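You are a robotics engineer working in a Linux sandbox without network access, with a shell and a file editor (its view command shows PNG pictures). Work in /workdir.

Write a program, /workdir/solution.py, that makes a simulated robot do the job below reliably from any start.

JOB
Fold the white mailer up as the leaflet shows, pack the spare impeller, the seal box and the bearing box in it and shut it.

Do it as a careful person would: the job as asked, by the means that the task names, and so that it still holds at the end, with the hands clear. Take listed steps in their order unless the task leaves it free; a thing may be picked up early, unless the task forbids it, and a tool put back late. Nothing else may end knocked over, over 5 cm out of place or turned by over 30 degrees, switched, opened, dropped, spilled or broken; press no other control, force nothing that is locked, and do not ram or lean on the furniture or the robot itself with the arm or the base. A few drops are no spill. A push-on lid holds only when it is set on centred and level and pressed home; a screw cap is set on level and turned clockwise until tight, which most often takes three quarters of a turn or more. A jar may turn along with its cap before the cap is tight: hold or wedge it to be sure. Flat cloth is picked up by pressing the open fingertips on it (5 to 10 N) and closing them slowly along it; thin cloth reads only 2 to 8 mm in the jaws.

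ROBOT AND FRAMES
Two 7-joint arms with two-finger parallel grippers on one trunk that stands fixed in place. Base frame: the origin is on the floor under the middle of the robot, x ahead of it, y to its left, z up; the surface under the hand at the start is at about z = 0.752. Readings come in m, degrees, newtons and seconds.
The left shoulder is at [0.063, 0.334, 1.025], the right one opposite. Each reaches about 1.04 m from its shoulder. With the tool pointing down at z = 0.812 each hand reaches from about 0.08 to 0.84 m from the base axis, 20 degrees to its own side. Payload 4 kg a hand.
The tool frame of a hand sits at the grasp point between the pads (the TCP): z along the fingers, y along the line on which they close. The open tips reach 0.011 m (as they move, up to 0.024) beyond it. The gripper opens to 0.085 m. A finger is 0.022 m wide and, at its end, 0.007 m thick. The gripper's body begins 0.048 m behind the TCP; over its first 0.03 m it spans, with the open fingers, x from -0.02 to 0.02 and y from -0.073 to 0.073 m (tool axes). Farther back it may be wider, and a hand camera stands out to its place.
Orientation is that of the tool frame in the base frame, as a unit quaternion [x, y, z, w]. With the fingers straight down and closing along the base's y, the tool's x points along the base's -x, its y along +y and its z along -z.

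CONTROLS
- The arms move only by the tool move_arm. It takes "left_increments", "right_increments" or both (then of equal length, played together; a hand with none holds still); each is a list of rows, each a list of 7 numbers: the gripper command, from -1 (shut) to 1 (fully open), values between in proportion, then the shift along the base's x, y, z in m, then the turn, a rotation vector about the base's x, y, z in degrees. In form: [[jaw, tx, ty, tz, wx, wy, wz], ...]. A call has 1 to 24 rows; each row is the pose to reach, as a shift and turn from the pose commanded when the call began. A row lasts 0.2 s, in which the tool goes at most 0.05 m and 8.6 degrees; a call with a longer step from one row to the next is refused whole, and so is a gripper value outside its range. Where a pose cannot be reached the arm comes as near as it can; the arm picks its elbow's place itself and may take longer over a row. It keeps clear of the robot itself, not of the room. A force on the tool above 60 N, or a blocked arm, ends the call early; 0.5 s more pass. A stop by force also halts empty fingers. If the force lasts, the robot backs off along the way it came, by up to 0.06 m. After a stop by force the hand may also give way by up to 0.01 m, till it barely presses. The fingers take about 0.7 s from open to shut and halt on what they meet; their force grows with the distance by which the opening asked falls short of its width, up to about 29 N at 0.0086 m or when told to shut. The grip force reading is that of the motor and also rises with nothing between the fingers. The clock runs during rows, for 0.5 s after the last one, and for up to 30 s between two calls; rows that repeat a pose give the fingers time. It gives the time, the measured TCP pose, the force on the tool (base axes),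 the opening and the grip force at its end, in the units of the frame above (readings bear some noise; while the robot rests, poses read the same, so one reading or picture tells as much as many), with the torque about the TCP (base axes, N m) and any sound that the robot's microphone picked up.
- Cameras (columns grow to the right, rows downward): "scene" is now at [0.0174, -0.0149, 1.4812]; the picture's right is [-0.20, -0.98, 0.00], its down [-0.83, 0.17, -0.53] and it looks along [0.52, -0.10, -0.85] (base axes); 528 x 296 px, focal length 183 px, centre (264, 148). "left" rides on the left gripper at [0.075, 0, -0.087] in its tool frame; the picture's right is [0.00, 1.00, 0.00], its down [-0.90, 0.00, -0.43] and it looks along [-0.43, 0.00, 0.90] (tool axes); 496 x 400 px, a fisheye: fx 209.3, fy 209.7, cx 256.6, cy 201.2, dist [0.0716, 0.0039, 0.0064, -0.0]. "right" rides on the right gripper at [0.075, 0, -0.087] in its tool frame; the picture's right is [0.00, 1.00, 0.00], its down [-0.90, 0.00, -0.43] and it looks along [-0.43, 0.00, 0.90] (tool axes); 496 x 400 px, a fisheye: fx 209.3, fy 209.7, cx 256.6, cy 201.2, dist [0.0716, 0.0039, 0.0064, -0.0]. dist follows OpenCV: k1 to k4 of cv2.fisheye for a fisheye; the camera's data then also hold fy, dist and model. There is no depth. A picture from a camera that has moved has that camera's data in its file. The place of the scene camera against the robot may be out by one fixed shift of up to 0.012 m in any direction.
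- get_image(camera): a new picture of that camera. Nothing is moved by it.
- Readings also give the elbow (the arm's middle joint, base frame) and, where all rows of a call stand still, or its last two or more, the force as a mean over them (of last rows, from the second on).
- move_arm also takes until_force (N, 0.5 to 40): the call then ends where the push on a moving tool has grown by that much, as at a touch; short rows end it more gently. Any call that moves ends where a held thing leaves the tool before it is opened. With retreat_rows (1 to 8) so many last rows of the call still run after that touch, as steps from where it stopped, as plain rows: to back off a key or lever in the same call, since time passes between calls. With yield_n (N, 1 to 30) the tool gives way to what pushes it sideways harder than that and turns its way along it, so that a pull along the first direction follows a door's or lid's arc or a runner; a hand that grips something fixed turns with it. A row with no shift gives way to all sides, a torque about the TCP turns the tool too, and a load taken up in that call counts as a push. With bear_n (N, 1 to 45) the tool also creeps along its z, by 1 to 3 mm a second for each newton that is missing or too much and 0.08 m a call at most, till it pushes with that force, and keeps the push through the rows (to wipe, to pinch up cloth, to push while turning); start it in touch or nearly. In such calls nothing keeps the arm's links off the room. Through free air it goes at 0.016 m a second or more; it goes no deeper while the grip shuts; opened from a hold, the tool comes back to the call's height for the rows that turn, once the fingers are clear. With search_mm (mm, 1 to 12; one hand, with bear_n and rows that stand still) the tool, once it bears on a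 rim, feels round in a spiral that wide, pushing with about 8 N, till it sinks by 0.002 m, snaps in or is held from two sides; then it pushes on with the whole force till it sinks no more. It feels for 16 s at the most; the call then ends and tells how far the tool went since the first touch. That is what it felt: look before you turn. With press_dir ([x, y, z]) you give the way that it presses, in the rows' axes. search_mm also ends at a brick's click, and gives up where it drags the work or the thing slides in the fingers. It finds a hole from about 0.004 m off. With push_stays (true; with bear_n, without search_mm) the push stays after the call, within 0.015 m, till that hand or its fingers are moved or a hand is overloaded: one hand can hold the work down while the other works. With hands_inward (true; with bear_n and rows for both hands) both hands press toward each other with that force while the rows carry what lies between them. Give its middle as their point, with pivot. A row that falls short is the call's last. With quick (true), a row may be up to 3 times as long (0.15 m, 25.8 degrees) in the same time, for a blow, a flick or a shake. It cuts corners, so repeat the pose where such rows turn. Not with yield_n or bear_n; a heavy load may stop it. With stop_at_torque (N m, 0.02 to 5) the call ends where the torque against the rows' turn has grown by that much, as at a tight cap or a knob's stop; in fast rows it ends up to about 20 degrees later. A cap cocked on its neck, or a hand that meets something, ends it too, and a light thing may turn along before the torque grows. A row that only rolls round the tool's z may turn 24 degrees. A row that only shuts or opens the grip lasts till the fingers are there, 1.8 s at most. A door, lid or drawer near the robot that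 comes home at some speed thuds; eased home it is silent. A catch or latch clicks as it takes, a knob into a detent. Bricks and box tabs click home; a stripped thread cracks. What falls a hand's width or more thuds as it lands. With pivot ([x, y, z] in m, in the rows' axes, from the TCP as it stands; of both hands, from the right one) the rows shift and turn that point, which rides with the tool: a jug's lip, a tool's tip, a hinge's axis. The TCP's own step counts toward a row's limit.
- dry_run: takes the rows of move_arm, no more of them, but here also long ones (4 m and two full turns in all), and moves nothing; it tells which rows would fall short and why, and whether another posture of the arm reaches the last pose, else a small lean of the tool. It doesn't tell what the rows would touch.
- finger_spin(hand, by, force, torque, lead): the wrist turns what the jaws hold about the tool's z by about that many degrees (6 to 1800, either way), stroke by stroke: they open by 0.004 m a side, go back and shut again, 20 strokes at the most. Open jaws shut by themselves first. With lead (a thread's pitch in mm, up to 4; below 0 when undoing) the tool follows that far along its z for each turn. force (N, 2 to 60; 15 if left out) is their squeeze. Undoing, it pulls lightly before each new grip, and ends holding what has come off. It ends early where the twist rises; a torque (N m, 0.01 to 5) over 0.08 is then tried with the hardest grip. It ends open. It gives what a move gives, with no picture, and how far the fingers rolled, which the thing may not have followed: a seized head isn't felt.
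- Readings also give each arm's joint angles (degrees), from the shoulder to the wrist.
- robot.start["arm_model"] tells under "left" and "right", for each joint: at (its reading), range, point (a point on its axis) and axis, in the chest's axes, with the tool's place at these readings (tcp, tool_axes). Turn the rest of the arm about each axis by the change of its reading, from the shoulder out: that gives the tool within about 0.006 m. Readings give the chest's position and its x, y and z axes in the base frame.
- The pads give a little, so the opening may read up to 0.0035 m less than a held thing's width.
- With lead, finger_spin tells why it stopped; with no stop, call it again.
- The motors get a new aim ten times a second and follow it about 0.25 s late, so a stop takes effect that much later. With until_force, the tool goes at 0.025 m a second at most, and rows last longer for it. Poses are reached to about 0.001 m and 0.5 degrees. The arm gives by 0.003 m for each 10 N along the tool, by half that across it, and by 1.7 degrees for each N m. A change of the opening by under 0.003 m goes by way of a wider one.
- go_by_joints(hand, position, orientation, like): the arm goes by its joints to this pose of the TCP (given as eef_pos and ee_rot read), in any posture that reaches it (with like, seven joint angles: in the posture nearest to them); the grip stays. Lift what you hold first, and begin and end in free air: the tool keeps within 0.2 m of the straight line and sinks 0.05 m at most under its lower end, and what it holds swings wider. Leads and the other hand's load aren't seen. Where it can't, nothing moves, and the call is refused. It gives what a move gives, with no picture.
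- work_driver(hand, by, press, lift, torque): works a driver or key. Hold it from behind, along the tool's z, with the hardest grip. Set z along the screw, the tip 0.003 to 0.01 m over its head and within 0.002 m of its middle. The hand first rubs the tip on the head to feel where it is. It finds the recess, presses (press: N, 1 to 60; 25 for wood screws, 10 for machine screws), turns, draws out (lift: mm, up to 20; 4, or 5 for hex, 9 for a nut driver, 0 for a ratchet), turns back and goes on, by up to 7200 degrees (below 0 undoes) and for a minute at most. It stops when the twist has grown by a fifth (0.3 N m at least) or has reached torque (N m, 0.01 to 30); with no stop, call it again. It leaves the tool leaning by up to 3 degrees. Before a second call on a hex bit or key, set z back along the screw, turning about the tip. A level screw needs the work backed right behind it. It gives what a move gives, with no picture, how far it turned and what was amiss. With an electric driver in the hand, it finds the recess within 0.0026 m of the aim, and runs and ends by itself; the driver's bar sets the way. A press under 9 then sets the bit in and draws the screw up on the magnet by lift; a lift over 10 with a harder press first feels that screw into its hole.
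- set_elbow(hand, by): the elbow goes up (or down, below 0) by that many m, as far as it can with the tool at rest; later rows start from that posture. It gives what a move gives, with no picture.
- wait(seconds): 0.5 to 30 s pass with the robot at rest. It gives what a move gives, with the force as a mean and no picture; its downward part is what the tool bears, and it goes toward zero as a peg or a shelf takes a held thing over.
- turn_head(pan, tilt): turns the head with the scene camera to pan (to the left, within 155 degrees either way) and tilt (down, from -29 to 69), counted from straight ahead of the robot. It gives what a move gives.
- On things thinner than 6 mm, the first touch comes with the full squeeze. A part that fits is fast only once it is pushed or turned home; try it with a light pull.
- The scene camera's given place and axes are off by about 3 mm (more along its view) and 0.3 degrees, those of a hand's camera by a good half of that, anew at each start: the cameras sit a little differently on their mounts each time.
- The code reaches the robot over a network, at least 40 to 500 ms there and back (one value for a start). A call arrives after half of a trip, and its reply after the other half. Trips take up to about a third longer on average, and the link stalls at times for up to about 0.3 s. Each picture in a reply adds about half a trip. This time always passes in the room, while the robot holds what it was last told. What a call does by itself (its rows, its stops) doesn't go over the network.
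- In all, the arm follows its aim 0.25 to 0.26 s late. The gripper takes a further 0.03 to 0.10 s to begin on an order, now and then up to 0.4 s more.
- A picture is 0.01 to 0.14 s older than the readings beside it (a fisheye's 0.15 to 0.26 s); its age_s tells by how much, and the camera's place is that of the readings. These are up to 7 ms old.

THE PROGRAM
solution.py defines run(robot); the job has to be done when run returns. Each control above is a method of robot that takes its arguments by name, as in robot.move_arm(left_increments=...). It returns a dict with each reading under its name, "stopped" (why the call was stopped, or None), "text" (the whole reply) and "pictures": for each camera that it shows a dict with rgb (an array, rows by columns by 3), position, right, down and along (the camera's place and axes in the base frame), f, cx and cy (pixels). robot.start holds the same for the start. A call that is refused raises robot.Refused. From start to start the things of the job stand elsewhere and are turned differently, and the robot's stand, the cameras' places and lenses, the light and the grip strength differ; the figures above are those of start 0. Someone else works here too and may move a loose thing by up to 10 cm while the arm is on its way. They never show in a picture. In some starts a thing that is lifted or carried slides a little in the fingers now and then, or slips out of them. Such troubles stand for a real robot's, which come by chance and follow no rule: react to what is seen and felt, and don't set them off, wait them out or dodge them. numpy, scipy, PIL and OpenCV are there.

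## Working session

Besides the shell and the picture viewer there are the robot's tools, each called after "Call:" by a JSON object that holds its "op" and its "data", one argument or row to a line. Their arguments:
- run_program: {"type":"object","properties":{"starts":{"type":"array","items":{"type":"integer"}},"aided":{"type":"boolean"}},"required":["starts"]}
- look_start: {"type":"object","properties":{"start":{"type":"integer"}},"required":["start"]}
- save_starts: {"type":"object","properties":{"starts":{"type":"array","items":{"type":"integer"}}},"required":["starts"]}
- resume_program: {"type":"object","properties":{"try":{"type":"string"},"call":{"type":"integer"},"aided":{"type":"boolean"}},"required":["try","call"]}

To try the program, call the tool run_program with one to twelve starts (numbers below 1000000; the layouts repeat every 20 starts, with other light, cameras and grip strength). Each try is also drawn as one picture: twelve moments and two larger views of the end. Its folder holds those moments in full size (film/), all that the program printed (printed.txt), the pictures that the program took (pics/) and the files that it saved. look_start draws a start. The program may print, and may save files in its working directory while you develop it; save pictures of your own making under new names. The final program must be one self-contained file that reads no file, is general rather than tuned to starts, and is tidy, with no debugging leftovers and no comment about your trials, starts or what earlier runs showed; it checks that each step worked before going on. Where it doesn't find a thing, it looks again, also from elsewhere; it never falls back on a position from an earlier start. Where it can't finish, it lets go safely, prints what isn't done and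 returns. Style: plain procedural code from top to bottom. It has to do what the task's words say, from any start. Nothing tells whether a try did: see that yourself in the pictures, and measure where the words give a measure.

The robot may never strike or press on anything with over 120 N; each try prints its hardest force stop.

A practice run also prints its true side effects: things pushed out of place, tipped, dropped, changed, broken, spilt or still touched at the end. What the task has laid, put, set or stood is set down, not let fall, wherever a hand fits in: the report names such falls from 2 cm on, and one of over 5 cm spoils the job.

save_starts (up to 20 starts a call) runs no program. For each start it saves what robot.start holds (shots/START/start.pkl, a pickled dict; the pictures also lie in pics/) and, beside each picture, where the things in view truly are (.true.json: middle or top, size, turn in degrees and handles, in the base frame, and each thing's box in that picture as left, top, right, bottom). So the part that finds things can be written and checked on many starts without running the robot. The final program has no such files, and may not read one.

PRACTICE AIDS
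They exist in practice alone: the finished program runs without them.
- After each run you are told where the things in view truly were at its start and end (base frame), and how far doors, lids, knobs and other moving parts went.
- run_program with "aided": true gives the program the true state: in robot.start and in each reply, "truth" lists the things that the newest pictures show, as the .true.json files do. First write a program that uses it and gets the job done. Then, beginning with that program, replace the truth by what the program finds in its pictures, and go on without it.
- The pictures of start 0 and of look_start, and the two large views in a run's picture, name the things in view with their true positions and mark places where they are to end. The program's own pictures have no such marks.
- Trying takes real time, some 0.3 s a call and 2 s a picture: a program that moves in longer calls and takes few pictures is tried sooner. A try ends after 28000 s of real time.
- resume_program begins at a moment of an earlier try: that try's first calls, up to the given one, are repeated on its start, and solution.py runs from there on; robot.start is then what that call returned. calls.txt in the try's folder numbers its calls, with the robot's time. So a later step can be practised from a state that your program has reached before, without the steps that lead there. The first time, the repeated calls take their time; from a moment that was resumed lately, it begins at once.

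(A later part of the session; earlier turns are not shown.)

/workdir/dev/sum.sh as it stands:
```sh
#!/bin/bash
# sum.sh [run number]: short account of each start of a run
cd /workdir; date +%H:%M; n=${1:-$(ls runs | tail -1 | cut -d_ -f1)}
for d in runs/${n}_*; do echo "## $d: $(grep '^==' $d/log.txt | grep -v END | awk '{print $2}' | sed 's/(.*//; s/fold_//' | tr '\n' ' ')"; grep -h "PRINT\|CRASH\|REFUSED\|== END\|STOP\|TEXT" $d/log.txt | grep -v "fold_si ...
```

Call:
{"op": "run_program", "data": {
  "starts": [10,1,4,13],
  "aided": true
}}

```text
start 10: the program ran to its end; ended at 758 s after 378 calls; force stops 0; side effects: none; picture: runs/044_start10/film.png
truly, at the start (base frame, m): white mailer middle [0.38, 0.057, 0.753], turned -81.0 degrees; spare impeller middle [0.453, 0.419, 0.76], turned 121.0 degrees; white mailer inside top [0.384, 0.057, 0.755], turned -81.0 degrees; seal box middle [0.3, -0.147, 0.76], turned -68.0 degrees; bearing box middle [0.473, -0.325, 0.76], turned 37.0 degrees; white mailer left lid wing middle [0.535, 0.193, 0.753], turned to 0.0 degrees (shut 90.0, open 0.0); white mailer left back ear middle [0.448, 0.182, 0.753], turned to 0.0 degrees (shut 90.0, open 0.0); white mailer left wall top middle [0.352, 0.226, 0.753], turned to 0.0 degrees (shut 90.0, open 0.0); white mailer left outer wall middle [0.359, 0.186, 0.753], turned to -0.0 degrees (shut 90.0, open 0.0); white mailer left inner wall middle [0.346, 0.266, 0.753], turned to 0.0 degrees (shut 90.0, open 0.0); white mailer lid middle [0.554, 0.085, 0.753], turned to -0.0 degrees (shut 90.0, open 0.0); white mailer back wall middle [0.468, 0.071, 0.753], turned to -0.0 degrees (shut 90.0, open 0.0); white mailer right inner wall middle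 [0.414, -0.152, 0.753], turned to 0.0 degrees (shut 90.0, open 0.0); white mailer right wall top middle [0.408, -0.113, 0.753], turned to 0.0 degrees (shut 90.0, open 0.0); white mailer right back ear middle [0.485, -0.04, 0.753], turned to 0.0 degrees (shut 90.0, open 0.0); white mailer tuck flap middle [0.637, 0.099, 0.753], turned to -0.0 degrees (shut 90.0, open 0.0)
truly, at the end (base frame, m): white mailer right wall top middle [0.395, -0.089, 0.829], turned to 84.7 degrees (shut 90.0, open 0.0); white mailer left wall top middle [0.396, 0.092, 0.829], turned to 86.9 degrees (shut 90.0, open 0.0); white mailer left outer wall middle [0.396, 0.095, 0.791], turned to 89.6 degrees (shut 90.0, open 0.0); white mailer right outer wall middle [0.395, -0.092, 0.791], turned to 89.7 degrees (shut 90.0, open 0.0); white mailer right lid wing middle [0.398, -0.081, 0.799], turned to 89.2 degrees (shut 90.0, open 0.0); white mailer left lid wing middle [0.399, 0.084, 0.799], turned to 90.0 degrees (shut 90.0, open 0.0); white mailer right inner wall middle [0.395, -0.085, 0.793], turned to 94.7 degrees (shut 90.0, open 0.0); white mailer left inner wall middle [0.396, 0.088, 0.792], turned to 92.5 degrees (shut 90.0, open 0.0); white mailer lid middle [0.396, 0.002, 0.826], turned to 91.6 degrees (shut 90.0, open 0.0); white mailer back wall middle [0.447, 0.001, 0.791], turned to 91.0 degrees (shut 90.0, open 0.0); white mailer tuck flap middle [0.347, 0.002, 0.79], turned to 88.0 degrees (shut 90.0, open 0.0); white mailer front wall middle [0.344, 0.002, 0.791], turned to 89.2 degrees (shut 90.0, open 0.0); leaflet middle [0.805, 0.032, 0.885], turned -89.0 degrees
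truly, parts that move: white mailer left lid wing turns from 90 (shut) to 0 (open) degrees: 0 at the start, 0 to 157.6 on the way, 90 at the end; white mailer left back ear turns from 90 (shut) to 0 (open) degrees: 0 at the start, -27.4 to 153.1 on the way, 89.5 at the end; white mailer left wall top turns from 90 (shut) to 0 (open) degrees: 0 at the start, 0 to 93.1 on the way, 86.9 at the end; white mailer left outer wall turns from 90 (shut) to 0 (open) degrees: -0 at the start, -0.1 to 90.3 on the way, 89.6 at the end; white mailer left inner wall turns from 90 (shut) to 0 (open) degrees: 0 at the start, 0 to 106.8 on the way, 92.5 at the end; white mailer lid turns from 90 (shut) to 0 (open) degrees: -0 at the start, -29.3 to 91.6 on the way, 91.6 at the end; white mailer back wall turns from 90 (shut) to 0 (open) degrees: -0 at the start, -0 to 147.6 on the way, 91 at the end; white mailer right inner wall turns from 90 (shut) to 0 (open) degrees: 0 at the start, 0 to 110.7 on the way, 94.7 at the end

start 1: the program ran to its end; ended at 882 s after 413 calls; force stops 0; side effects: none; picture: runs/044_start1/film.png
truly, at the start (base frame, m): white mailer middle [0.539, 0.052, 0.753], turned -72.0 degrees; spare impeller middle [0.495, 0.339, 0.76], turned 151.0 degrees; white mailer inside top [0.543, 0.053, 0.755], turned -72.0 degrees; seal box middle [0.755, -0.086, 0.76], turned -175.0 degrees; bearing box middle [0.498, -0.179, 0.76], turned -31.0 degrees; white mailer left wall top middle [0.487, 0.215, 0.753], turned to 0.0 degrees (shut 90.0, open 0.0); white mailer left inner wall middle [0.475, 0.253, 0.753], turned to 0.0 degrees (shut 90.0, open 0.0); white mailer left outer wall middle [0.5, 0.177, 0.753], turned to -0.0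 degrees (shut 90.0, open 0.0); white mailer right inner wall middle [0.603, -0.15, 0.753], turned to 0.0 degrees (shut 90.0, open 0.0); white mailer right front ear middle [0.49, -0.082, 0.753], turned to -0.0 degrees (shut 90.0, open 0.0); white mailer right wall top middle [0.591, -0.112, 0.753], turned to 0.0 degrees (shut 90.0, open 0.0); white mailer left back ear middle [0.589, 0.186, 0.753], turned to 0.0 degrees (shut 90.0, open 0.0); white mailer left front ear middle [0.422, 0.133, 0.753], turned to -0.0 degrees (shut 90.0, open 0.0); white mailer right outer wall middle [0.579, -0.073, 0.753], turned to -0.0 degrees (shut 90.0, open 0.0); white mailer left lid wing middle [0.673, 0.209, 0.753], turned to 0.0 degrees (shut 90.0, open 0.0); white mailer back wall middle [0.624, 0.079, 0.753], turned to -0.0 degrees (shut 90.0, open 0.0)
truly, at the end (base frame, m): white mailer left wall top middle [0.491, 0.086, 0.829], turned to 84.2 degrees (shut 90.0, open 0.0); white mailer right wall top middle [0.498, -0.095, 0.829], turned to 84.4 degrees (shut 90.0, open 0.0); white mailer left outer wall middle [0.491, 0.089, 0.791], turned to 89.7 degrees (shut 90.0, open 0.0); white mailer right outer wall middle [0.499, -0.098, 0.791], turned to 89.7 degrees (shut 90.0, open 0.0); white mailer right lid wing middle [0.501, -0.086, 0.799], turned to 89.7 degrees (shut 90.0, open 0.0); white mailer left lid wing middle [0.494, 0.077, 0.799], turned to 91.1 degrees (shut 90.0, open 0.0); white mailer left inner wall middle [0.491, 0.082, 0.793], turned to 95.2 degrees (shut 90.0, open 0.0); white mailer right inner wall middle [0.498, -0.091, 0.793], turned to 95.1 degrees (shut 90.0, open 0.0); white mailer lid middle [0.495, -0.004, 0.826], turned to 91.6 degrees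 (shut 90.0, open 0.0); white mailer back wall middle [0.546, -0.002, 0.791], turned to 91.0 degrees (shut 90.0, open 0.0); white mailer tuck flap middle [0.446, -0.006, 0.79], turned to 88.0 degrees (shut 90.0, open 0.0); white mailer front wall middle [0.443, -0.007, 0.791], turned to 89.2 degrees (shut 90.0, open 0.0); leaflet middle [0.953, -0.016, 0.885], turned -88.0 degrees
truly, parts that move: white mailer left wall top turns from 90 (shut) to 0 (open) degrees: 0 at the start, 0 to 91.1 on the way, 84.2 at the end; white mailer left inner wall turns from 90 (shut) to 0 (open) degrees: 0 at the start, 0 to 110.7 on the way, 95.2 at the end; white mailer left outer wall turns from 90 (shut) to 0 (open) degrees: -0 at the start, -0.1 to 90.3 on the way, 89.7 at the end; white mailer right inner wall turns from 90 (shut) to 0 (open) degrees: 0 at the start, 0 to 109.9 on the way, 95.1 at the end; white mailer right front ear turns from 90 (shut) to 0 (open) degrees: -0 at the start, -27.9 to 153.7 on the way, 89.5 at the end; white mailer right wall top turns from 90 (shut) to 0 (open) degrees: 0 at the start, 0 to 91.2 on the way, 84.4 at the end; white mailer left back ear turns from 90 (shut) to 0 (open) degrees: 0 at the start, -24.8 to 155.8 on the way, 89.5 at the end; white mailer left front ear turns from 90 (shut) to 0 (open) degrees: -0 at the start, -27.9 to 156.6 on the way, 89.5 at the end
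trying again, because the seal box has moved

start 4: the program ran to its end; ended at 1072 s after 500 calls; force stops 0; side effects: none; picture: runs/044_start4/film.png
truly, at the start (base frame, m): white mailer middle [0.562, 0.16, 0.753], turned -21.0 degrees; spare impeller middle [0.534, 0.51, 0.76], turned 127.0 degrees; white mailer inside top [0.563, 0.164, 0.755], turned -21.0 degrees; seal box middle [0.481, -0.08, 0.76], turned 17.0 degrees; bearing box middle [0.47, -0.339, 0.76], turned -28.0 degrees; white mailer left lid wing middle [0.524, 0.363, 0.753], turned to 0.0 degrees (shut 90.0, open 0.0); white mailer left back ear middle [0.489, 0.283, 0.753], turned to 0.0 degrees (shut 90.0, open 0.0); white mailer lid middle [0.626, 0.325, 0.753], turned to -0.0 degrees (shut 90.0, open 0.0); white mailer back wall middle [0.594, 0.243, 0.753], turned to -0.0 degrees (shut 90.0, open 0.0); white mailer front wall middle [0.53, 0.078, 0.753], turned to -0.0 degrees (shut 90.0, open 0.0); white mailer tuck flap middle [0.657, 0.403, 0.753], turned to -0.0 degrees (shut 90.0, open 0.0); white mailer left outer wall middle [0.44, 0.208, 0.753], turned to -0.0 degrees (shut 90.0, open 0.0); white mailer left front ear middle [0.425, 0.12, 0.753], turned to -0.0 degrees (shut 90.0, open 0.0); white mailer left wall top middle [0.402, 0.223, 0.753], turned to -0.0 degrees (shut 90.0, open 0.0); white mailer right front ear middle [0.635, 0.038, 0.753], turned to -0.0 degrees (shut 90.0, open 0.0); white mailer left inner wall middle [0.365, 0.237, 0.753], turned to -0.0 degrees (shut 90.0, open 0.0)
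truly, at the end (base frame, m): white mailer left wall top middle [0.483, 0.089, 0.829], turned to 82.9 degrees (shut 90.0, open 0.0); white mailer right wall top middle [0.483, -0.092, 0.829], turned to 85.6 degrees (shut 90.0, open 0.0); white mailer left outer wall middle [0.483, 0.092, 0.791], turned to 89.7 degrees (shut 90.0, open 0.0); white mailer right outer wall middle [0.483, -0.095, 0.791], turned to 89.7 degrees (shut 90.0, open 0.0); white mailer left lid wing middle [0.486, 0.08, 0.799], turned to 91.6 degrees (shut 90.0, open 0.0); white mailer right lid wing middle [0.486, -0.083, 0.799], turned to 90.3 degrees (shut 90.0, open 0.0); white mailer left inner wall middle [0.483, 0.085, 0.793], turned to 96.5 degrees (shut 90.0, open 0.0); white mailer right inner wall middle [0.483, -0.088, 0.792], turned to 93.8 degrees (shut 90.0, open 0.0); white mailer lid middle [0.483, -0.001, 0.826], turned to 91.6 degrees (shut 90.0, open 0.0); white mailer back wall middle [0.534, -0.001, 0.791], turned to 91.0 degrees (shut 90.0, open 0.0); white mailer tuck flap middle [0.434, -0.002, 0.79], turned to 88.0 degrees (shut 90.0, open 0.0); white mailer front wall middle [0.431, -0.002, 0.791], turned to 89.2 degrees (shut 90.0, open 0.0); leaflet middle [0.943, 0.082, 0.885], turned -96.0 degrees
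truly, parts that move: white mailer left lid wing turns from 90 (shut) to 0 (open) degrees: 0 at the start, 0 to 161 on the way, 91.6 at the end; white mailer left back ear turns from 90 (shut) to 0 (open) degrees: 0 at the start, -24.3 to 156.5 on the way, 89.5 at the end; white mailer lid turns from 90 (shut) to 0 (open) degrees: -0 at the start, -28.1 to 91.6 on the way, 91.6 at the end; white mailer back wall turns from 90 (shut) to 0 (open) degrees: -0 at the start, -0 to 146.6 on the way, 91 at the end; white mailer front wall turns from 90 (shut) to 0 (open) degrees: -0 at the start, -0.2 to 147.1 on the way, 89.2 at the end; white mailer tuck flap turns from 90 (shut) to 0 (open) degrees: -0 at the start, -1.1 to 110.5 on the way, 88 at the end; white mailer left outer wall turns from 90 (shut) to 0 (open) degrees: -0 at the start, -0.1 to 90.4 on the way, 89.7 at the end; white mailer left front ear turns from 90 (shut) to 0 (open) degrees: -0 at the start, -27.9 to 156.4 on the way, 89.5 at the end

start 13: the program ran to its end; ended at 775 s after 376 calls; force stops 0; side effects: none; picture: runs/044_start13/film.png
truly, at the start (base frame, m): white mailer middle [0.544, -0.064, 0.753], turned -83.0 degrees; spare impeller middle [0.631, 0.398, 0.76], turned -8.0 degrees; white mailer inside top [0.548, -0.063, 0.755], turned -83.0 degrees; seal box middle [0.749, -0.306, 0.76], turned -163.0 degrees; bearing box middle [0.477, -0.266, 0.76], turned -71.0 degrees; white mailer right inner wall middle [0.57, -0.274, 0.753], turned to 0.0 degrees (shut 90.0, open 0.0); white mailer right wall top middle [0.565, -0.234, 0.753], turned to 0.0 degrees (shut 90.0, open 0.0); white mailer right outer wall middle [0.56, -0.194, 0.753], turned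 to -0.0 degrees (shut 90.0, open 0.0); white mailer right front ear middle [0.471, -0.186, 0.753], turned to -0.0 degrees (shut 90.0, open 0.0); white mailer left inner wall middle [0.518, 0.147, 0.753], turned to 0.0 degrees (shut 90.0, open 0.0); white mailer right back ear middle [0.644, -0.165, 0.753], turned to 0.0 degrees (shut 90.0, open 0.0); white mailer left wall top middle [0.523, 0.107, 0.753], turned to 0.0 degrees (shut 90.0, open 0.0); white mailer left outer wall middle [0.528, 0.066, 0.753], turned to -0.0 degrees (shut 90.0, open 0.0); white mailer left front ear middle [0.443, 0.038, 0.753], turned to -0.0 degrees (shut 90.0, open 0.0); white mailer left back ear middle [0.617, 0.059, 0.753], turned to 0.0 degrees (shut 90.0, open 0.0); white mailer right lid wing middle [0.731, -0.151, 0.753], turned to 0.0 degrees (shut 90.0, open 0.0)
truly, at the end (base frame, m): white mailer right wall top middle [0.526, -0.093, 0.829], turned to 81.0 degrees (shut 90.0, open 0.0); white mailer left wall top middle [0.533, 0.087, 0.829], turned to 86.2 degrees (shut 90.0, open 0.0); white mailer right outer wall middle [0.526, -0.096, 0.791], turned to 89.7 degrees (shut 90.0, open 0.0); white mailer left outer wall middle [0.534, 0.091, 0.791], turned to 89.6 degrees (shut 90.0, open 0.0); white mailer right lid wing middle [0.529, -0.085, 0.799], turned to 89.3 degrees (shut 90.0, open 0.0); white mailer left lid wing middle [0.536, 0.079, 0.799], turned to 89.3 degrees (shut 90.0, open 0.0); white mailer right inner wall middle [0.526, -0.089, 0.793], turned to 98.4 degrees (shut 90.0, open 0.0); white mailer left inner wall middle [0.533, 0.084, 0.792], turned to 93.2 degrees (shut 90.0, open 0.0); white mailer lid middle [0.53, -0.003, 0.826], turned to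 91.6 degrees (shut 90.0, open 0.0); white mailer back wall middle [0.58, -0.005, 0.791], turned to 91.0 degrees (shut 90.0, open 0.0); white mailer tuck flap middle [0.481, -0.001, 0.79], turned to 88.0 degrees (shut 90.0, open 0.0); white mailer front wall middle [0.478, 0.0, 0.791], turned to 89.2 degrees (shut 90.0, open 0.0)
truly, parts that move: white mailer right inner wall turns from 90 (shut) to 0 (open) degrees: 0 at the start, 0 to 108.9 on the way, 98.4 at the end; white mailer right wall top turns from 90 (shut) to 0 (open) degrees: 0 at the start, 0 to 91.9 on the way, 81 at the end; white mailer right outer wall turns from 90 (shut) to 0 (open) degrees: -0 at the start, -0 to 90.3 on the way, 89.7 at the end; white mailer right front ear turns from 90 (shut) to 0 (open) degrees: -0 at the start, -27.9 to 157.4 on the way, 89.5 at the end; white mailer left inner wall turns from 90 (shut) to 0 (open) degrees: 0 at the start, 0 to 109.8 on the way, 93.2 at the end; white mailer right back ear turns from 90 (shut) to 0 (open) degrees: 0 at the start, -24.6 to 155.9 on the way, 89.5 at the end; white mailer left wall top turns from 90 (shut) to 0 (open) degrees: 0 at the start, 0 to 91.6 on the way, 86.2 at the end; white mailer left outer wall turns from 90 (shut) to 0 (open) degrees: -0 at the start, -0.1 to 90.4 on the way, 89.6 at the end
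```

```bash
cd /workdir; dev/sum.sh
```

```text
19:52
## runs/044_start1: survey lay_out park park withdraw lay_out park park slide_blank front back ears ears side side pack pack pack wing wing hold_rim crease_tuck lower_lid press_lid hold_rim press_lid hold_rim press_lid hold_rim press_lid 
PRINT trying again, because the seal box has moved
CRASH run:1460 | run:1380 | close_box:1356 Trouble('the lid is not shut')
== END bw=91 lbe=90 lfe=90 liw=95 llw=91 low=90 lwt=84 rfe=90 riw=95 row=90 rwt=84 fw=89 rbe=90 rlw=90 lid=92 tf=88
## runs/044_start10: survey lay_out park slide_blank front back ears ears side side pack pack pack wing wing hold_rim crease_tuck lower_lid press_lid hold_rim press_lid hold_rim press_lid hold_rim press_lid 
CRASH run:1460 | run:1380 | close_box:1356 Trouble('the lid is not shut')
== END bw=91 lbe=90 liw=93 llw=90 low=90 lwt=87 lid=92 rbe=90 riw=95 rwt=85 tf=88 lfe=90 rlw=89 row=90 rfe=90 fw=89
## runs/044_start13: survey lay_out park slide_blank front back ears ears side side pack pack pack wing wing hold_rim crease_tuck lower_lid press_lid hold_rim press_lid hold_rim press_lid hold_rim press_lid 
CRASH run:1460 | run:1380 | close_box:1356 Trouble('the lid is not shut')
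== END lbe=90 lfe=90 liw=93 low=90 lwt=86 rbe=90 rfe=90 riw=98 rlw=89 row=90 rwt=81 bw=91 fw=89 llw=89 lid=92 tf=88
## runs/044_start4: survey lay_out park park slide_blank front back ears ears side side pack drag drag drag drag drag pack drag drag drag drag drag pack drag drag drag drag drag wing wing hold_rim crease_tuck lower_lid press_lid hold_rim press_lid hold_rim press_lid hold_rim press_lid 
CRASH run:1460 | run:1380 | close_box:1356 Trouble('the lid is not shut')
== END bw=91 fw=89 lbe=90 lfe=90 liw=97 llw=92 low=90 lwt=83 lid=92 rfe=90 tf=88 row=90 rbe=90 riw=94 rwt=86 rlw=90
```

```bash
cd /workdir && ls && ls runs | tail -20 && wc -l src/*.py && cat dev/build.sh dev/sum.sh dev/dbg.py dev/ed.py
```

```text
dev
pics
runs
shots
solution.py
src
start0
040_start10
040_start14
040_start17
040_start6
041_start1
041_start10
041_start12
041_start14
041_start2
041_start4
041_start6
041_start8
042_start1
042_start10
042_start14
043_start14
044_start1
044_start10
044_start13
044_start4
   56 src/a_head.py
   78 src/b_shape.py
  225 src/c_vision.py
  229 src/d_motion.py
   96 src/e_look.py
  233 src/f_parts.py
  325 src/g_fold.py
  138 src/h_main.py
 1380 total
#!/bin/bash
# build.sh [final | TRY CALL 'python body']
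cd /workdir; cat src/[a-h]_*.py > solution.py
[ "$1" = final ] && exit
cat dev/dbg.py >> solution.py
if [ -n "$1" ]; then python3 - "$@" >> solution.py <<'EOP'
import sys,textwrap
print("_STATE=%r\n_CALL=%s\ndef _resume():\n%s"%(open("runs/%s/state_%s.pk"%(sys.argv[1],sys.argv[2]),"rb").read(),sys.argv[2],textwrap.indent(sys.argv[3],"    ")))
EOP
fi
python3 -c "import ast;ast.parse(open('solution.py').read())"
#!/bin/bash
# sum.sh [run number]: short account of each start of a run
cd /workdir; date +%H:%M; n=${1:-$(ls runs | tail -1 | cut -d_ -f1)}
for d in runs/${n}_*; do echo "## $d: $(grep '^==' $d/log.txt | grep -v END | awk '{print $2}' | sed 's/(.*//; s/fold_//' | tr '\n' ' ')"; grep -h "PRINT\|CRASH\|REFUSED\|== END\|STOP\|TEXT" $d/log.txt | grep -v "fold_side.*left the tool\|_lid.*left the tool\|set_down.*as was asked\|drag.*as was asked\|fold_side.*heard: click'\]$" | cut -c1-${2:-230}; done


# ======== development only
import sys as _sys, pickle as _pk, traceback as _tb, builtins as _b
def _log(*a):
    with open("log.txt", "a") as f: f.write(" ".join(str(x) for x in a) + "\n")
def print(*a): _log("PRINT", *a); _b.print(*a)
def _fm(v, k=0): return "(" + ",".join("%.*f" % (k, x) for x in v) + ")"
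_D = dict(n=0, T={}, last={}, call=0)
def _where():
    f = _sys._getframe(2); names = []
    while f:
        if f.f_code.co_name not in ("send", "move", "move_one", "move_pair", "call", "run", "_run", "wrapped", "<lambda>", "see", "settle_arm", "press", "pinch", "release", "pause", "<listcomp>") and f.f_globals is globals(): names.append("%s:%d" % (f.f_code.co_name, f.f_lineno))
        f = f.f_back
    return names[0] if names else "run"
class _Robot:
    def __init__(s, r): s.r = r; s.start = r.start; s.Refused = r.Refused
    def __getattr__(s, name):
        def call(**k):
            w = _where()
            try: r = getattr(s.r, name)(**k)
            except s.r.Refused as e: _log("REFUSED", w, name, e); raise
            _D["call"] += 1
            T = {t["name"].replace("white mailer ", ""): t for t in (r.get("truth") or [])}
            if name == "get_image":
                _D["n"] += 1
                _pk.dump(dict(r["pictures"][k["camera"]], truth=r.get("truth"), state={a: b for a, b in state.items() if a in ("box", "folds", "mounts", "parts", "mat")}), open("%03d_%s_%s.pkl" % (_D["n"], w.split(":")[0].replace("_", ""), k["camera"]), "wb"))
            line = "#%d %.0fs %s %s" % (_D["call"], r.get("t", 0), w, {"move_arm": "", "go_by_joints": "J"}.get(name, name))
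            if name != "get_image":
                old = state.get("reading"); state["reading"] = r
                for h in HANDS:
                    if h + "_increments" in k or k.get("hand") == h or np.linalg.norm(force(h)) > 3:
                        line += " %s%sF%s" % (h[0].upper(), _fm(tips_at(h)), _fm(force(h))) + ("g%.1f" % opening(h) if opening(h) > 0.5 else "")
                with open("joints.txt", "a") as f: f.write("%d %s %s %s\n" % (_D["call"], w, _fm(r["left_joint angles"]), _fm(r["right_joint angles"])))
                state["reading"] = old
            ch = ""
            for n, t in sorted(T.items()):
                if "now" in t: v = "%.0f" % (t["now"] + 1e-3); key = "".join(x[0] for x in n.split()) if n != "lid" else n; v = "0" if v == "-0" else v; sh = v
                elif "centre" in t and n in ("white mailer", *PARTS):
                    key = n.split()[-1][:3] if n in ("white mailer", "spare impeller") else n[:3]; v = str(t["centre"]) + str(t["yaw"]) + str(t.get("tilt"))
                    sh = _fm(to_box(np.array(t["centre"]) * 1000)) + "y%.0f" % wrap(t["yaw"] - state["box"][2]) + ("t%.0f" % t["tilt"] if t.get("tilt") else "")
                else: continue
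                if _D["last"].get(key, "0") != v: ch += " %s=%s" % (key, sh)
                _D["last"][key] = v
            _D["T"].update(T)
            ex = [l for l in r["text"].split("\n") if l and not l.startswith(("t:", "left", "right", "chest", "head", "stops so far", "stopped"))] if name != "get_image" else []
            _log(line + (" |" + ch if ch else "") + (" TEXT " + str(ex) if ex else "") + (" STOP " + r["stopped"] if r.get("stopped") else ""))
            return r
        return call
_fit_mailer = fit_mailer
def fit_mailer(*a, **k):
    v, c, s = r = _fit_mailer(*a, **k); t = _D["T"].get("white mailer")
    _D["fit"] = (c * s, "   FIT", _fm([v["x"], v["y"], v["yaw"]], 1), ("err" + _fm([v["x"] - t["centre"][0] * 1000, v["y"] - t["centre"][1] * 1000, wrap(v["yaw"] - t["yaw"])], 1)) if t else "", c, "%.2f" % s,
         " ".join("%s=%.0f" % (n if isinstance(n, str) else ("r" if n[1] > 0 else "l") + n[0].replace(" ", ""), v[n]) for n in list(a[2])[-4:]))
    _D.setdefault("fits", []).append(_D["fit"])
    return r
_locate = locate
def locate(*a, **k):
    _D["fits"] = []
    try: _locate(*a, **k)
    finally: _log(*max(_D["fits"])[1:], "| all", " ".join("%.0f" % f[0] for f in _D["fits"]))
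_sight = sight_part
def sight_part(name):
    d = _sight(name); t = _D["T"].get(name); p = state["parts"][name]
    if t: _log("   PART", name, "moved %.0f" % d, "err" + _fm([p[0] - t["centre"][0] * 1000, p[1] - t["centre"][1] * 1000, wrap(p[2] - t["yaw"], 180)], 1))
    return d
def _mark(f):
    def wrapped(*a, **k):
        _log("== %s%s @%d" % (f.__name__, a if len(str(a)) < 30 else "", _D["call"]), " ".join("%s=%s" % kv for kv in _D["last"].items() if len(kv[1]) < 5 and kv[1] != "0"))
        _pk.dump({a: b for a, b in state.items() if a not in ("robot", "reading")}, open("state_%d.pk" % _D["call"], "wb"))
        return f(*a, **k)
    return wrapped
for _n in "survey lay_out park slide_blank fold_front fold_back fold_ears fold_side pack fold_wing hold_rim crease_tuck lower_lid press_lid drag withdraw".split():
    if _n in globals(): globals()[_n] = _mark(globals()[_n])
_run = run
def run(robot):
    try:
        if "_resume" in globals():
            state.clear(); state.update(_pk.loads(_STATE), robot=_Robot(robot), reading=robot.start); _D["call"] = _CALL; _resume()
        else: _run(_Robot(robot))
    except Exception: _log("CRASH", " | ".join("%s:%d" % (f.name, f.lineno) for f in _tb.extract_tb(_sys.exc_info()[2]) if f.name != "wrapped"), repr(_sys.exc_info()[1]))
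    _log("== END", " ".join("%s=%s" % kv for kv in _D["last"].items() if len(kv[1]) < 5 and kv[1] != "0"))
def sub(f,a,b,n=1):
    f='/workdir/src/'+[x for x in __import__('os').listdir('/workdir/src') if x.startswith(f+'_')][0] if len(f)==1 else f
    s=open(f).read(); assert a in s,(f,a); open(f,'w').write(s.replace(a,b,n))
def cut(f,a,b,new):
    f='/workdir/src/'+[x for x in __import__('os').listdir('/workdir/src') if x.startswith(f+'_')][0] if len(f)==1 else f
    s=open(f).read(); i=s.index(a); j=s.index(b,i+1) if b else len(s); open(f,'w').write(s[:i]+new+s[j:])
```

```bash
cd /workdir && cat src/a_head.py src/b_shape.py src/c_vision.py
```

```text
"""Fold the white mailer, pack the three spares in it and shut it.

Lengths are in mm and angles in degrees. The box frame has its origin on the
table under the middle of the mailer's floor, u to the right, v toward the lid
and z up. A side s is +1 for the right and -1 for the left.
"""
import cv2
import numpy as np
from scipy.spatial.transform import Rotation

TABLE = 752.0
HALF = 1.35             # half the thickness of the card
WALL_V = 51.4           # creases of the front and back walls
WALL_U = 93.4           # creases of the side walls
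RIM = 76.0              # height of the lid's hinge
LID = 99.7              # from the lid's hinge to the tuck's crease
HANDS = ("left", "right")
PARTS = {"spare impeller": (56, 56), "seal box": (56, 42), "bearing box": (44, 44)}
PART_HEIGHT = 16.0

state = {}


class Trouble(Exception):
    """A step did not work."""


def sind(a):
    return np.sin(np.radians(a))


def cosd(a):
    return np.cos(np.radians(a))


def wrap(a, period=360):
    return (a + period / 2) % period - period / 2


def turned(p, a):
    """Points or vectors turned about the vertical."""
    p = np.array(p, float)
    p[..., :2] = p[..., :2] @ [[cosd(a), sind(a)], [-sind(a), cosd(a)]]
    return p


def to_base(p, place=None):
    x, y, yaw = state["box"] if place is None else place
    return turned(p, yaw) + [x, y, TABLE][:np.shape(p)[-1]]


def to_box(p, place=None):
    x, y, yaw = state["box"] if place is None else place
    return turned(np.array(p) - [x, y, TABLE][:np.shape(p)[-1]], -yaw)


# ---------------------------------------------------------------- shapes

def mirrored(half):
    return half + [(-u, v) for u, v in reversed(half)]


def mailer_panels():
    """name: (parent, point on the crease, crease axis, outline on the flat blank)"""
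    ear = [(90, 55), (134, 55), (138, 59), (138, 109), (113, 122.5), (90, 124)]
    wing = [(81.5, 127.5), (100, 131), (118, 141), (135, 155), (148.5, 170), (148.5, 196), (81.5, 219.5)]
    panels = {
        "floor": (None, None, None, mirrored([(WALL_U, -WALL_V), (WALL_U, WALL_V)])),
        "front": ("floor", (0, -WALL_V), (-1, 0), mirrored([(90, -126), (90, -WALL_V)])),
        "back": ("floor", (0, WALL_V), (1, 0), mirrored([(90, WALL_V), (90, 125.8)])),
        "lid": ("back", (0, 125.8), (1, 0), mirrored([(82.5, 125.8), (82.5, 225.5)])),
        "tuck": ("lid", (0, 225.5), (1, 0), mirrored([(78, 225.5), (78, 275), (72, 289), (58, 295)])),
    }
    for s in (1, -1):
        for name, parent, crease, outline in (
                ("back ear", "back", 90, ear),
                ("front ear", "front", 90, [(u, -v) for u, v in ear]),
                ("outer", "floor", WALL_U, [(WALL_U, -53.5), (168, -53.5), (168, 53.5), (WALL_U, 53.5)]),
                ("top", ("outer", s), 168, [(168, -49), (175, -49), (175, 49), (168, 49)]),
                ("inner", ("top", s), 175, [(175, -49), (248.5, -46), (248.5, 46), (175, 49)]),
                ("wing", "lid", 81.5, wing)):
            panels[name, s] = (parent, (s * crease, 0), (0, -s), [(s * u, v) for u, v in outline])
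    return panels


def rim_points(outline, half, step):
    """Points along an outline on both faces of a slab, each with a second point just ahead of it."""
    corners = np.array(outline, float)
    points, ahead = [], []
    for a, b in zip(corners, np.roll(corners, -1, 0)):
        length = np.linalg.norm(b - a)
        n = max(1, round(length / step))
        points.append(a + np.outer(np.arange(n) + 0.5, b - a) / n)
        ahead.append(points[-1] + (b - a) / length)
    return np.array([[np.c_[np.vstack(p), np.full(len(np.vstack(p)), z)] for z in (-half, half)]
                     for p in (points, ahead)])


PANELS = mailer_panels()
RIMS = {name: rim_points(panel[3], HALF, 4) for name, panel in PANELS.items()}


def mailer_shape(values):
    """The slabs of the mailer in the base frame, from its place and the angles of its creases."""
    frames = {}
    for name, (parent, pivot, axis, _) in PANELS.items():
        if parent is None:
            frames[name] = turned(np.eye(3), values["yaw"]).T, np.array([values["x"], values["y"], TABLE + HALF])
            continue
        axes, origin = frames[parent]
        fold = cv2.Rodrigues(np.r_[axis, 0.0] * np.radians(values.get(name, 0)))[0]
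        pivot = np.r_[pivot, 0.0]
        frames[name] = axes @ fold, origin + axes @ (pivot - fold @ pivot)
    return [RIMS[name] @ axes.T + origin for name, (axes, origin) in frames.items()]


def box_shape(changes=None):
    """The mailer as it is thought to stand."""
    return mailer_shape({**state["folds"], **dict(zip(("x", "y", "yaw"), state["box"])), **(changes or {})})


def part_outline(name):
    a, b = np.array(PARTS[name]) / 2
    if name == "spare impeller":
        return np.array([(a * cosd(t), a * sind(t)) for t in range(0, 360, 10)])
    return np.array(mirrored([(a, -b), (a, b)]))


def draw_blank(image, pixels, value=1):
    """Fill the flat blank into a map; pixels turns box points into its columns and rows."""
    for panel in PANELS.values():
        cv2.fillPoly(image, [np.int32(np.round(pixels(np.array(panel[3], float)) * 16))], value, shift=4)


# ---------------------------------------------------------------- seeing

def greenness(rgb):
    red, green, blue = cv2.split(rgb)
    return np.minimum(green - red, 2 * (green - blue)) / (red + green + blue + 60) / 0.12


def prepared(picture, camera):
    """A picture balanced on the green mat, with its place in mm and a map that is 1 on the mat."""
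    rgb = cv2.GaussianBlur(picture["rgb"].astype(np.float32), (0, 0), 0.7)
    mat = greenness(rgb) > 0.4
    if mat.any():
        rgb *= np.float32([66, 110, 90]) / np.median(rgb[mat], axis=0)
    return dict(picture, camera=camera, rgb=rgb, green=np.clip(greenness(rgb), -0.3, 1.0),
                position=np.array(picture["position"]) * 1000,
                axes=np.array([picture["right"], picture["down"], picture["along"]]))


def see(camera):
    return prepared(state["robot"].get_image(camera=camera)["pictures"][camera], camera)


def project(view, points, mount=None):
    """Pixels of base points. A mount error is a shift and a small turn in the camera's axes."""
    p = (points - view["position"]) @ view["axes"].T
    mount = state["mounts"].get(view["camera"]) if mount is None else mount
    if mount is not None:
        p = p - mount[:3] + np.cross(np.radians(mount[3:]), p)
    if "dist" in view:
        r = np.hypot(p[..., 0], p[..., 1]) + 1e-9
        t = np.arctan2(r, p[..., 2])
        scale = t * np.polyval(np.r_[view["dist"][::-1], 1], t * t) / r
    else:
        scale = 1 / np.maximum(p[..., 2], 1e-3)
    return p[..., :2] * scale[..., None] * [view["f"], view.get("fy", view["f"])] + [view["cx"], view["cy"]]


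def sample(image, pixels):
    pixels = np.clip(pixels, -50, 2000).astype(np.float32)
    return cv2.remap(image, pixels[..., 0], pixels[..., 1], cv2.INTER_LINEAR)


def outline_matches(view, slabs, reach, mount):
    """Pair the points on a shape's silhouette with the nearest steps to green in the picture.

    Gives for each pair the point's index and face, the outward normal and the pixel of the
    step, and the number of silhouette points that have the mat beside them.
    """
    cover = np.zeros(view["green"].shape, np.uint8)
    pixels = [project(view, slab, mount) for slab in slabs]
    for slab in pixels:
        for share in (0, 0.33, 0.67, 1):
            face = slab[0, 0] + share * (slab[0, 1] - slab[0, 0])
            cv2.fillPoly(cover, [np.int32(np.clip(face, -2000, 2000) * 16)], 1, shift=4)
    points, ahead = np.concatenate(pixels, axis=2)
    normal = (ahead[0] - points[0])[:, ::-1] * [1, -1]
    normal /= np.linalg.norm(normal, axis=1, keepdims=True) + 1e-9
    index, normal = np.tile(np.arange(len(normal)), 2), np.vstack([normal, -normal])
    face = np.argmax((points[:, index] * normal).sum(-1), axis=0)
    at = points[face, index]
    beyond = sample(cover, at[:, None] + normal[:, None] * np.array([[2.5], [5.0]]))
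    inside = (at > 8).all(1) & (at < np.array(cover.shape[::-1]) - 8).all(1)
    keep = inside & (beyond.max(1) == 0) & (sample(cover, (at - 2.5 * normal)[:, None])[:, 0] > 0)
    index, face, normal, at = index[keep], face[keep], normal[keep], at[keep]
    if len(index) == 0:
        return index, face, normal, at, 0
    steps = np.arange(-reach - 3, reach + 3.1, 0.5)
    profile = sample(view["green"], at[:, None] + normal[:, None] * steps[:, None])
    kernel = np.float32([[-1, -2, -3, -4, -4, -3, 0, 3, 4, 4, 3, 2, 1]]) / 17
    rise = cv2.filter2D(profile, -1, kernel)
    crest = (rise > 0.35) & (rise >= cv2.dilate(rise, np.ones((1, 3))))
    best = 6 + np.argmax((crest * (rise + 1 - 0.4 * np.abs(steps) / reach))[:, 6:-6], axis=1)
    before, peak, after = (rise[np.arange(len(best)), best + k] for k in (-1, 0, 1))
    shift = steps[best] + 0.5 * np.clip((after - before) / (2 * (2 * peak - before - after) + 1e-6), -1, 1)
    good = crest[np.arange(len(best)), best]
    found = at + normal * shift[:, None]
    return index[good], face[good], normal[good], found[good], int((profile.max(1) > 0.6).sum())


def fit(views, shape, guess, spread, reaches=(14, 9, 6, 4, 3, 3)):
    """Fit the values named in spread (their uncertainty) so that a shape's silhouette meets the pictures.

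    Values named (camera, 0..5) are mount errors. Gives the values, the number of silhouette
    points that match and their share of those that could.
    """
    spread = dict(spread, bleed=0.5)
    names, sigma = list(spread), np.array(list(spread.values()), float)
    values = {**dict.fromkeys(names, 0.0), **guess}
    start = np.array([values[name] for name in names])

    def mount(values, view):
        if (view["camera"], 0) in values:
            return np.array([values[view["camera"], k] for k in range(6)])

    def misses(values, matches):
        points = np.concatenate(shape(values), axis=2)[0]
        return np.concatenate([
            ((project(view, points[face, index], mount(values, view)) - found) * normal).sum(1) + values["bleed"]
            for view, (index, face, normal, found, _) in zip(views, matches)])

    for reach in reaches:
        matches = [outline_matches(view, shape(values), reach, mount(values, view)) for view in views]
        miss = misses(values, matches)
        slope = np.array([(misses({**values, name: values[name] + 0.01}, matches) - miss) / 0.01 for name in names]).T
        now = np.array([values[name] for name in names])
        step = np.zeros(len(names))
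        for _ in range(4):
            weight = 0.3 / (1 + ((miss + slope @ step) / (0.25 * reach)) ** 2) ** 2
            step = -np.linalg.solve(slope.T * weight @ slope + np.diag(sigma ** -2),
                                    slope.T * weight @ miss + (now - start) / sigma ** 2)
        values.update(zip(names, now + step))
    count = int((np.abs(miss + slope @ step) < 1.5).sum())
    return values, count, count / max(1, sum(match[4] for match in matches))


def flap_angle(view, name):
    """The angle at which the free edges of an ear or a wing lie best on edges in a picture."""
    layers = np.dstack([np.log(view["rgb"].mean(2) + 10), 0.3 * view["green"]])
    free = np.abs(RIMS[name][0, 0, :, 0]) > abs(PANELS[name][1][0]) + 3
    angles = np.arange(-21, 121, 3)
    scores, areas = [], []
    for angle in angles:
        at, ahead = project(view, box_shape({name: angle})[list(PANELS).index(name)].mean(1)[:, free])
        normal = (ahead - at)[:, ::-1] * [1, -1]
        normal /= np.linalg.norm(normal, axis=1, keepdims=True) + 1e-9
        profile = sample(layers, at[:, None] + normal[:, None] * np.arange(-3, 4)[:, None])
        scores.append(np.minimum(np.abs(profile[:, 2:] - profile[:, :-2]).sum(2).max(1), 0.1).mean())
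        areas.append(cv2.contourArea(at.astype(np.float32)))
    return angles[np.argmax(np.array(scores) * (np.array(areas) > 0.4 * max(areas)))]


CELL = 4.0
GRID = np.stack(np.meshgrid(np.arange(120, 1040, CELL), np.arange(-800, 800, CELL), indexing="ij"), -1)


def map_pixels(points):
    return (np.asarray(points)[..., 1::-1] - GRID[0, 0, ::-1]) / CELL


def from_above(view, layer, height=0, grid=GRID):
    """A picture's layer as it lies on a level plane over the table."""
    return sample(view[layer], project(view, np.dstack([grid, np.full(grid.shape[:2], TABLE + height)])))


def search_mailer(view, folds, yaws):
    """The place where the mailer, folded as given, fills a gap in the mat best."""
    card = 1 - np.clip(from_above(view, "green"), 0, 1)
    card = cv2.copyMakeBorder(card, 100, 100, 100, 100, cv2.BORDER_CONSTANT, value=1)
    x, y, _ = state["box"]
    eye = view["position"]
    best = (-np.inf, None)
    for yaw in yaws:
        shadow = np.zeros((201, 201), np.float32)
        for slab in mailer_shape({**folds, "x": x, "y": y, "yaw": yaw}):
            ray = slab[0, 0] - eye
            flat = eye + ray * (TABLE - eye[2]) / ray[:, 2:]
            cv2.fillPoly(shadow, [np.int32((flat[:, 1::-1] - [y, x]) / CELL * 16 + 1600)], 1, shift=4)
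        around = cv2.dilate(shadow, np.ones((13, 13))) - shadow
        score = cv2.matchTemplate(card, shadow / shadow.sum() - around / around.sum(), cv2.TM_CCORR)
        cell = np.unravel_index(np.argmax(score), score.shape)
        if score[cell] > best[0]:
            best = (score[cell], np.r_[GRID[cell], yaw])
    return best[1]


def measure_mat(views):
    """The mat's front edge and its right and left edges."""
    green = np.max([from_above(view, "green") for view in views], axis=0) > 0.6
    green = cv2.morphologyEx(green.astype(np.uint8), cv2.MORPH_OPEN, np.ones((5, 5)))
    rows = np.flatnonzero(green.sum(1) * CELL > 450)
    if len(rows) < 50:
        raise Trouble("the table is not in view")
    columns = np.flatnonzero(green[rows[0]:rows[0] + 80].mean(0) > 0.4)
    return GRID[rows[0], 0, 0], GRID[0, columns[0], 1], GRID[0, columns[-1], 1]


def part_colour(view, name):
    """How much each pixel has a part's own colour, from 0 to 1."""
    red, green, blue = cv2.split(view["rgb"])
    if name == "bearing box":
        strength = red - 1.2 * green - 2 * np.maximum(0, green - blue)
    elif name == "seal box":
        strength = blue - 1.15 * green
    else:
        strength = np.minimum(np.minimum(red, green) - 1.5 * blue, 3 * np.minimum(red - 0.95 * green, 1.9 * green - red))
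    return np.clip(strength / (red + green + blue + 30) / 0.08, 0, 1)


def disc(radius):
    n = int(np.ceil(radius))
    return np.float32(np.hypot(*np.mgrid[-n:n + 1, -n:n + 1]) <= radius)


def search_part(views, name, allowed):
    """The most likely place of a part among the allowed map cells, and how clear it is there."""
    inner, outer = disc(26 / CELL), disc(56 / CELL)
    ring = outer - np.pad(disc(40 / CELL), 4)
    scores = []
    for view in views:
        colour = from_above(dict(view, colour=part_colour(view, name)), "colour", 10)
        scores.append(cv2.filter2D(colour, -1, inner / inner.sum()) - 1.5 * cv2.filter2D(colour, -1, ring / ring.sum()))
    score = np.sort(scores, axis=0)[-2:].mean(0) * allowed
    cell = np.unravel_index(np.argmax(score), score.shape)
    return score[cell], GRID[cell]


def measure_part(view, name, near):
    """The place of a part from its outline in a close picture, or None."""
    half = 2.0 if name == "spare impeller" else PART_HEIGHT / 2
    rim = rim_points(part_outline(name), half, 2.5) + [0, 0, half]

    def shape(values):
        return [to_base(rim, (values["x"], values["y"], values["yaw"]))]

    colour = cv2.morphologyEx(part_colour(view, name), cv2.MORPH_CLOSE, disc(12).astype(np.uint8))
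    for ground in (view["green"], 1 - colour):
        tries = [fit([dict(view, green=ground)], shape, dict(x=near[0], y=near[1], yaw=yaw),
                     dict(x=15, y=15, yaw=20), (12, 7, 4, 3))
                 for yaw in ((0,) if name == "spare impeller" else range(0, 180, 30))]
        values, count, _ = max(tries, key=lambda result: result[1])
        if count > 0.6 * rim.shape[2]:
            return np.array([values["x"], values["y"], values["yaw"]])
    return None
```

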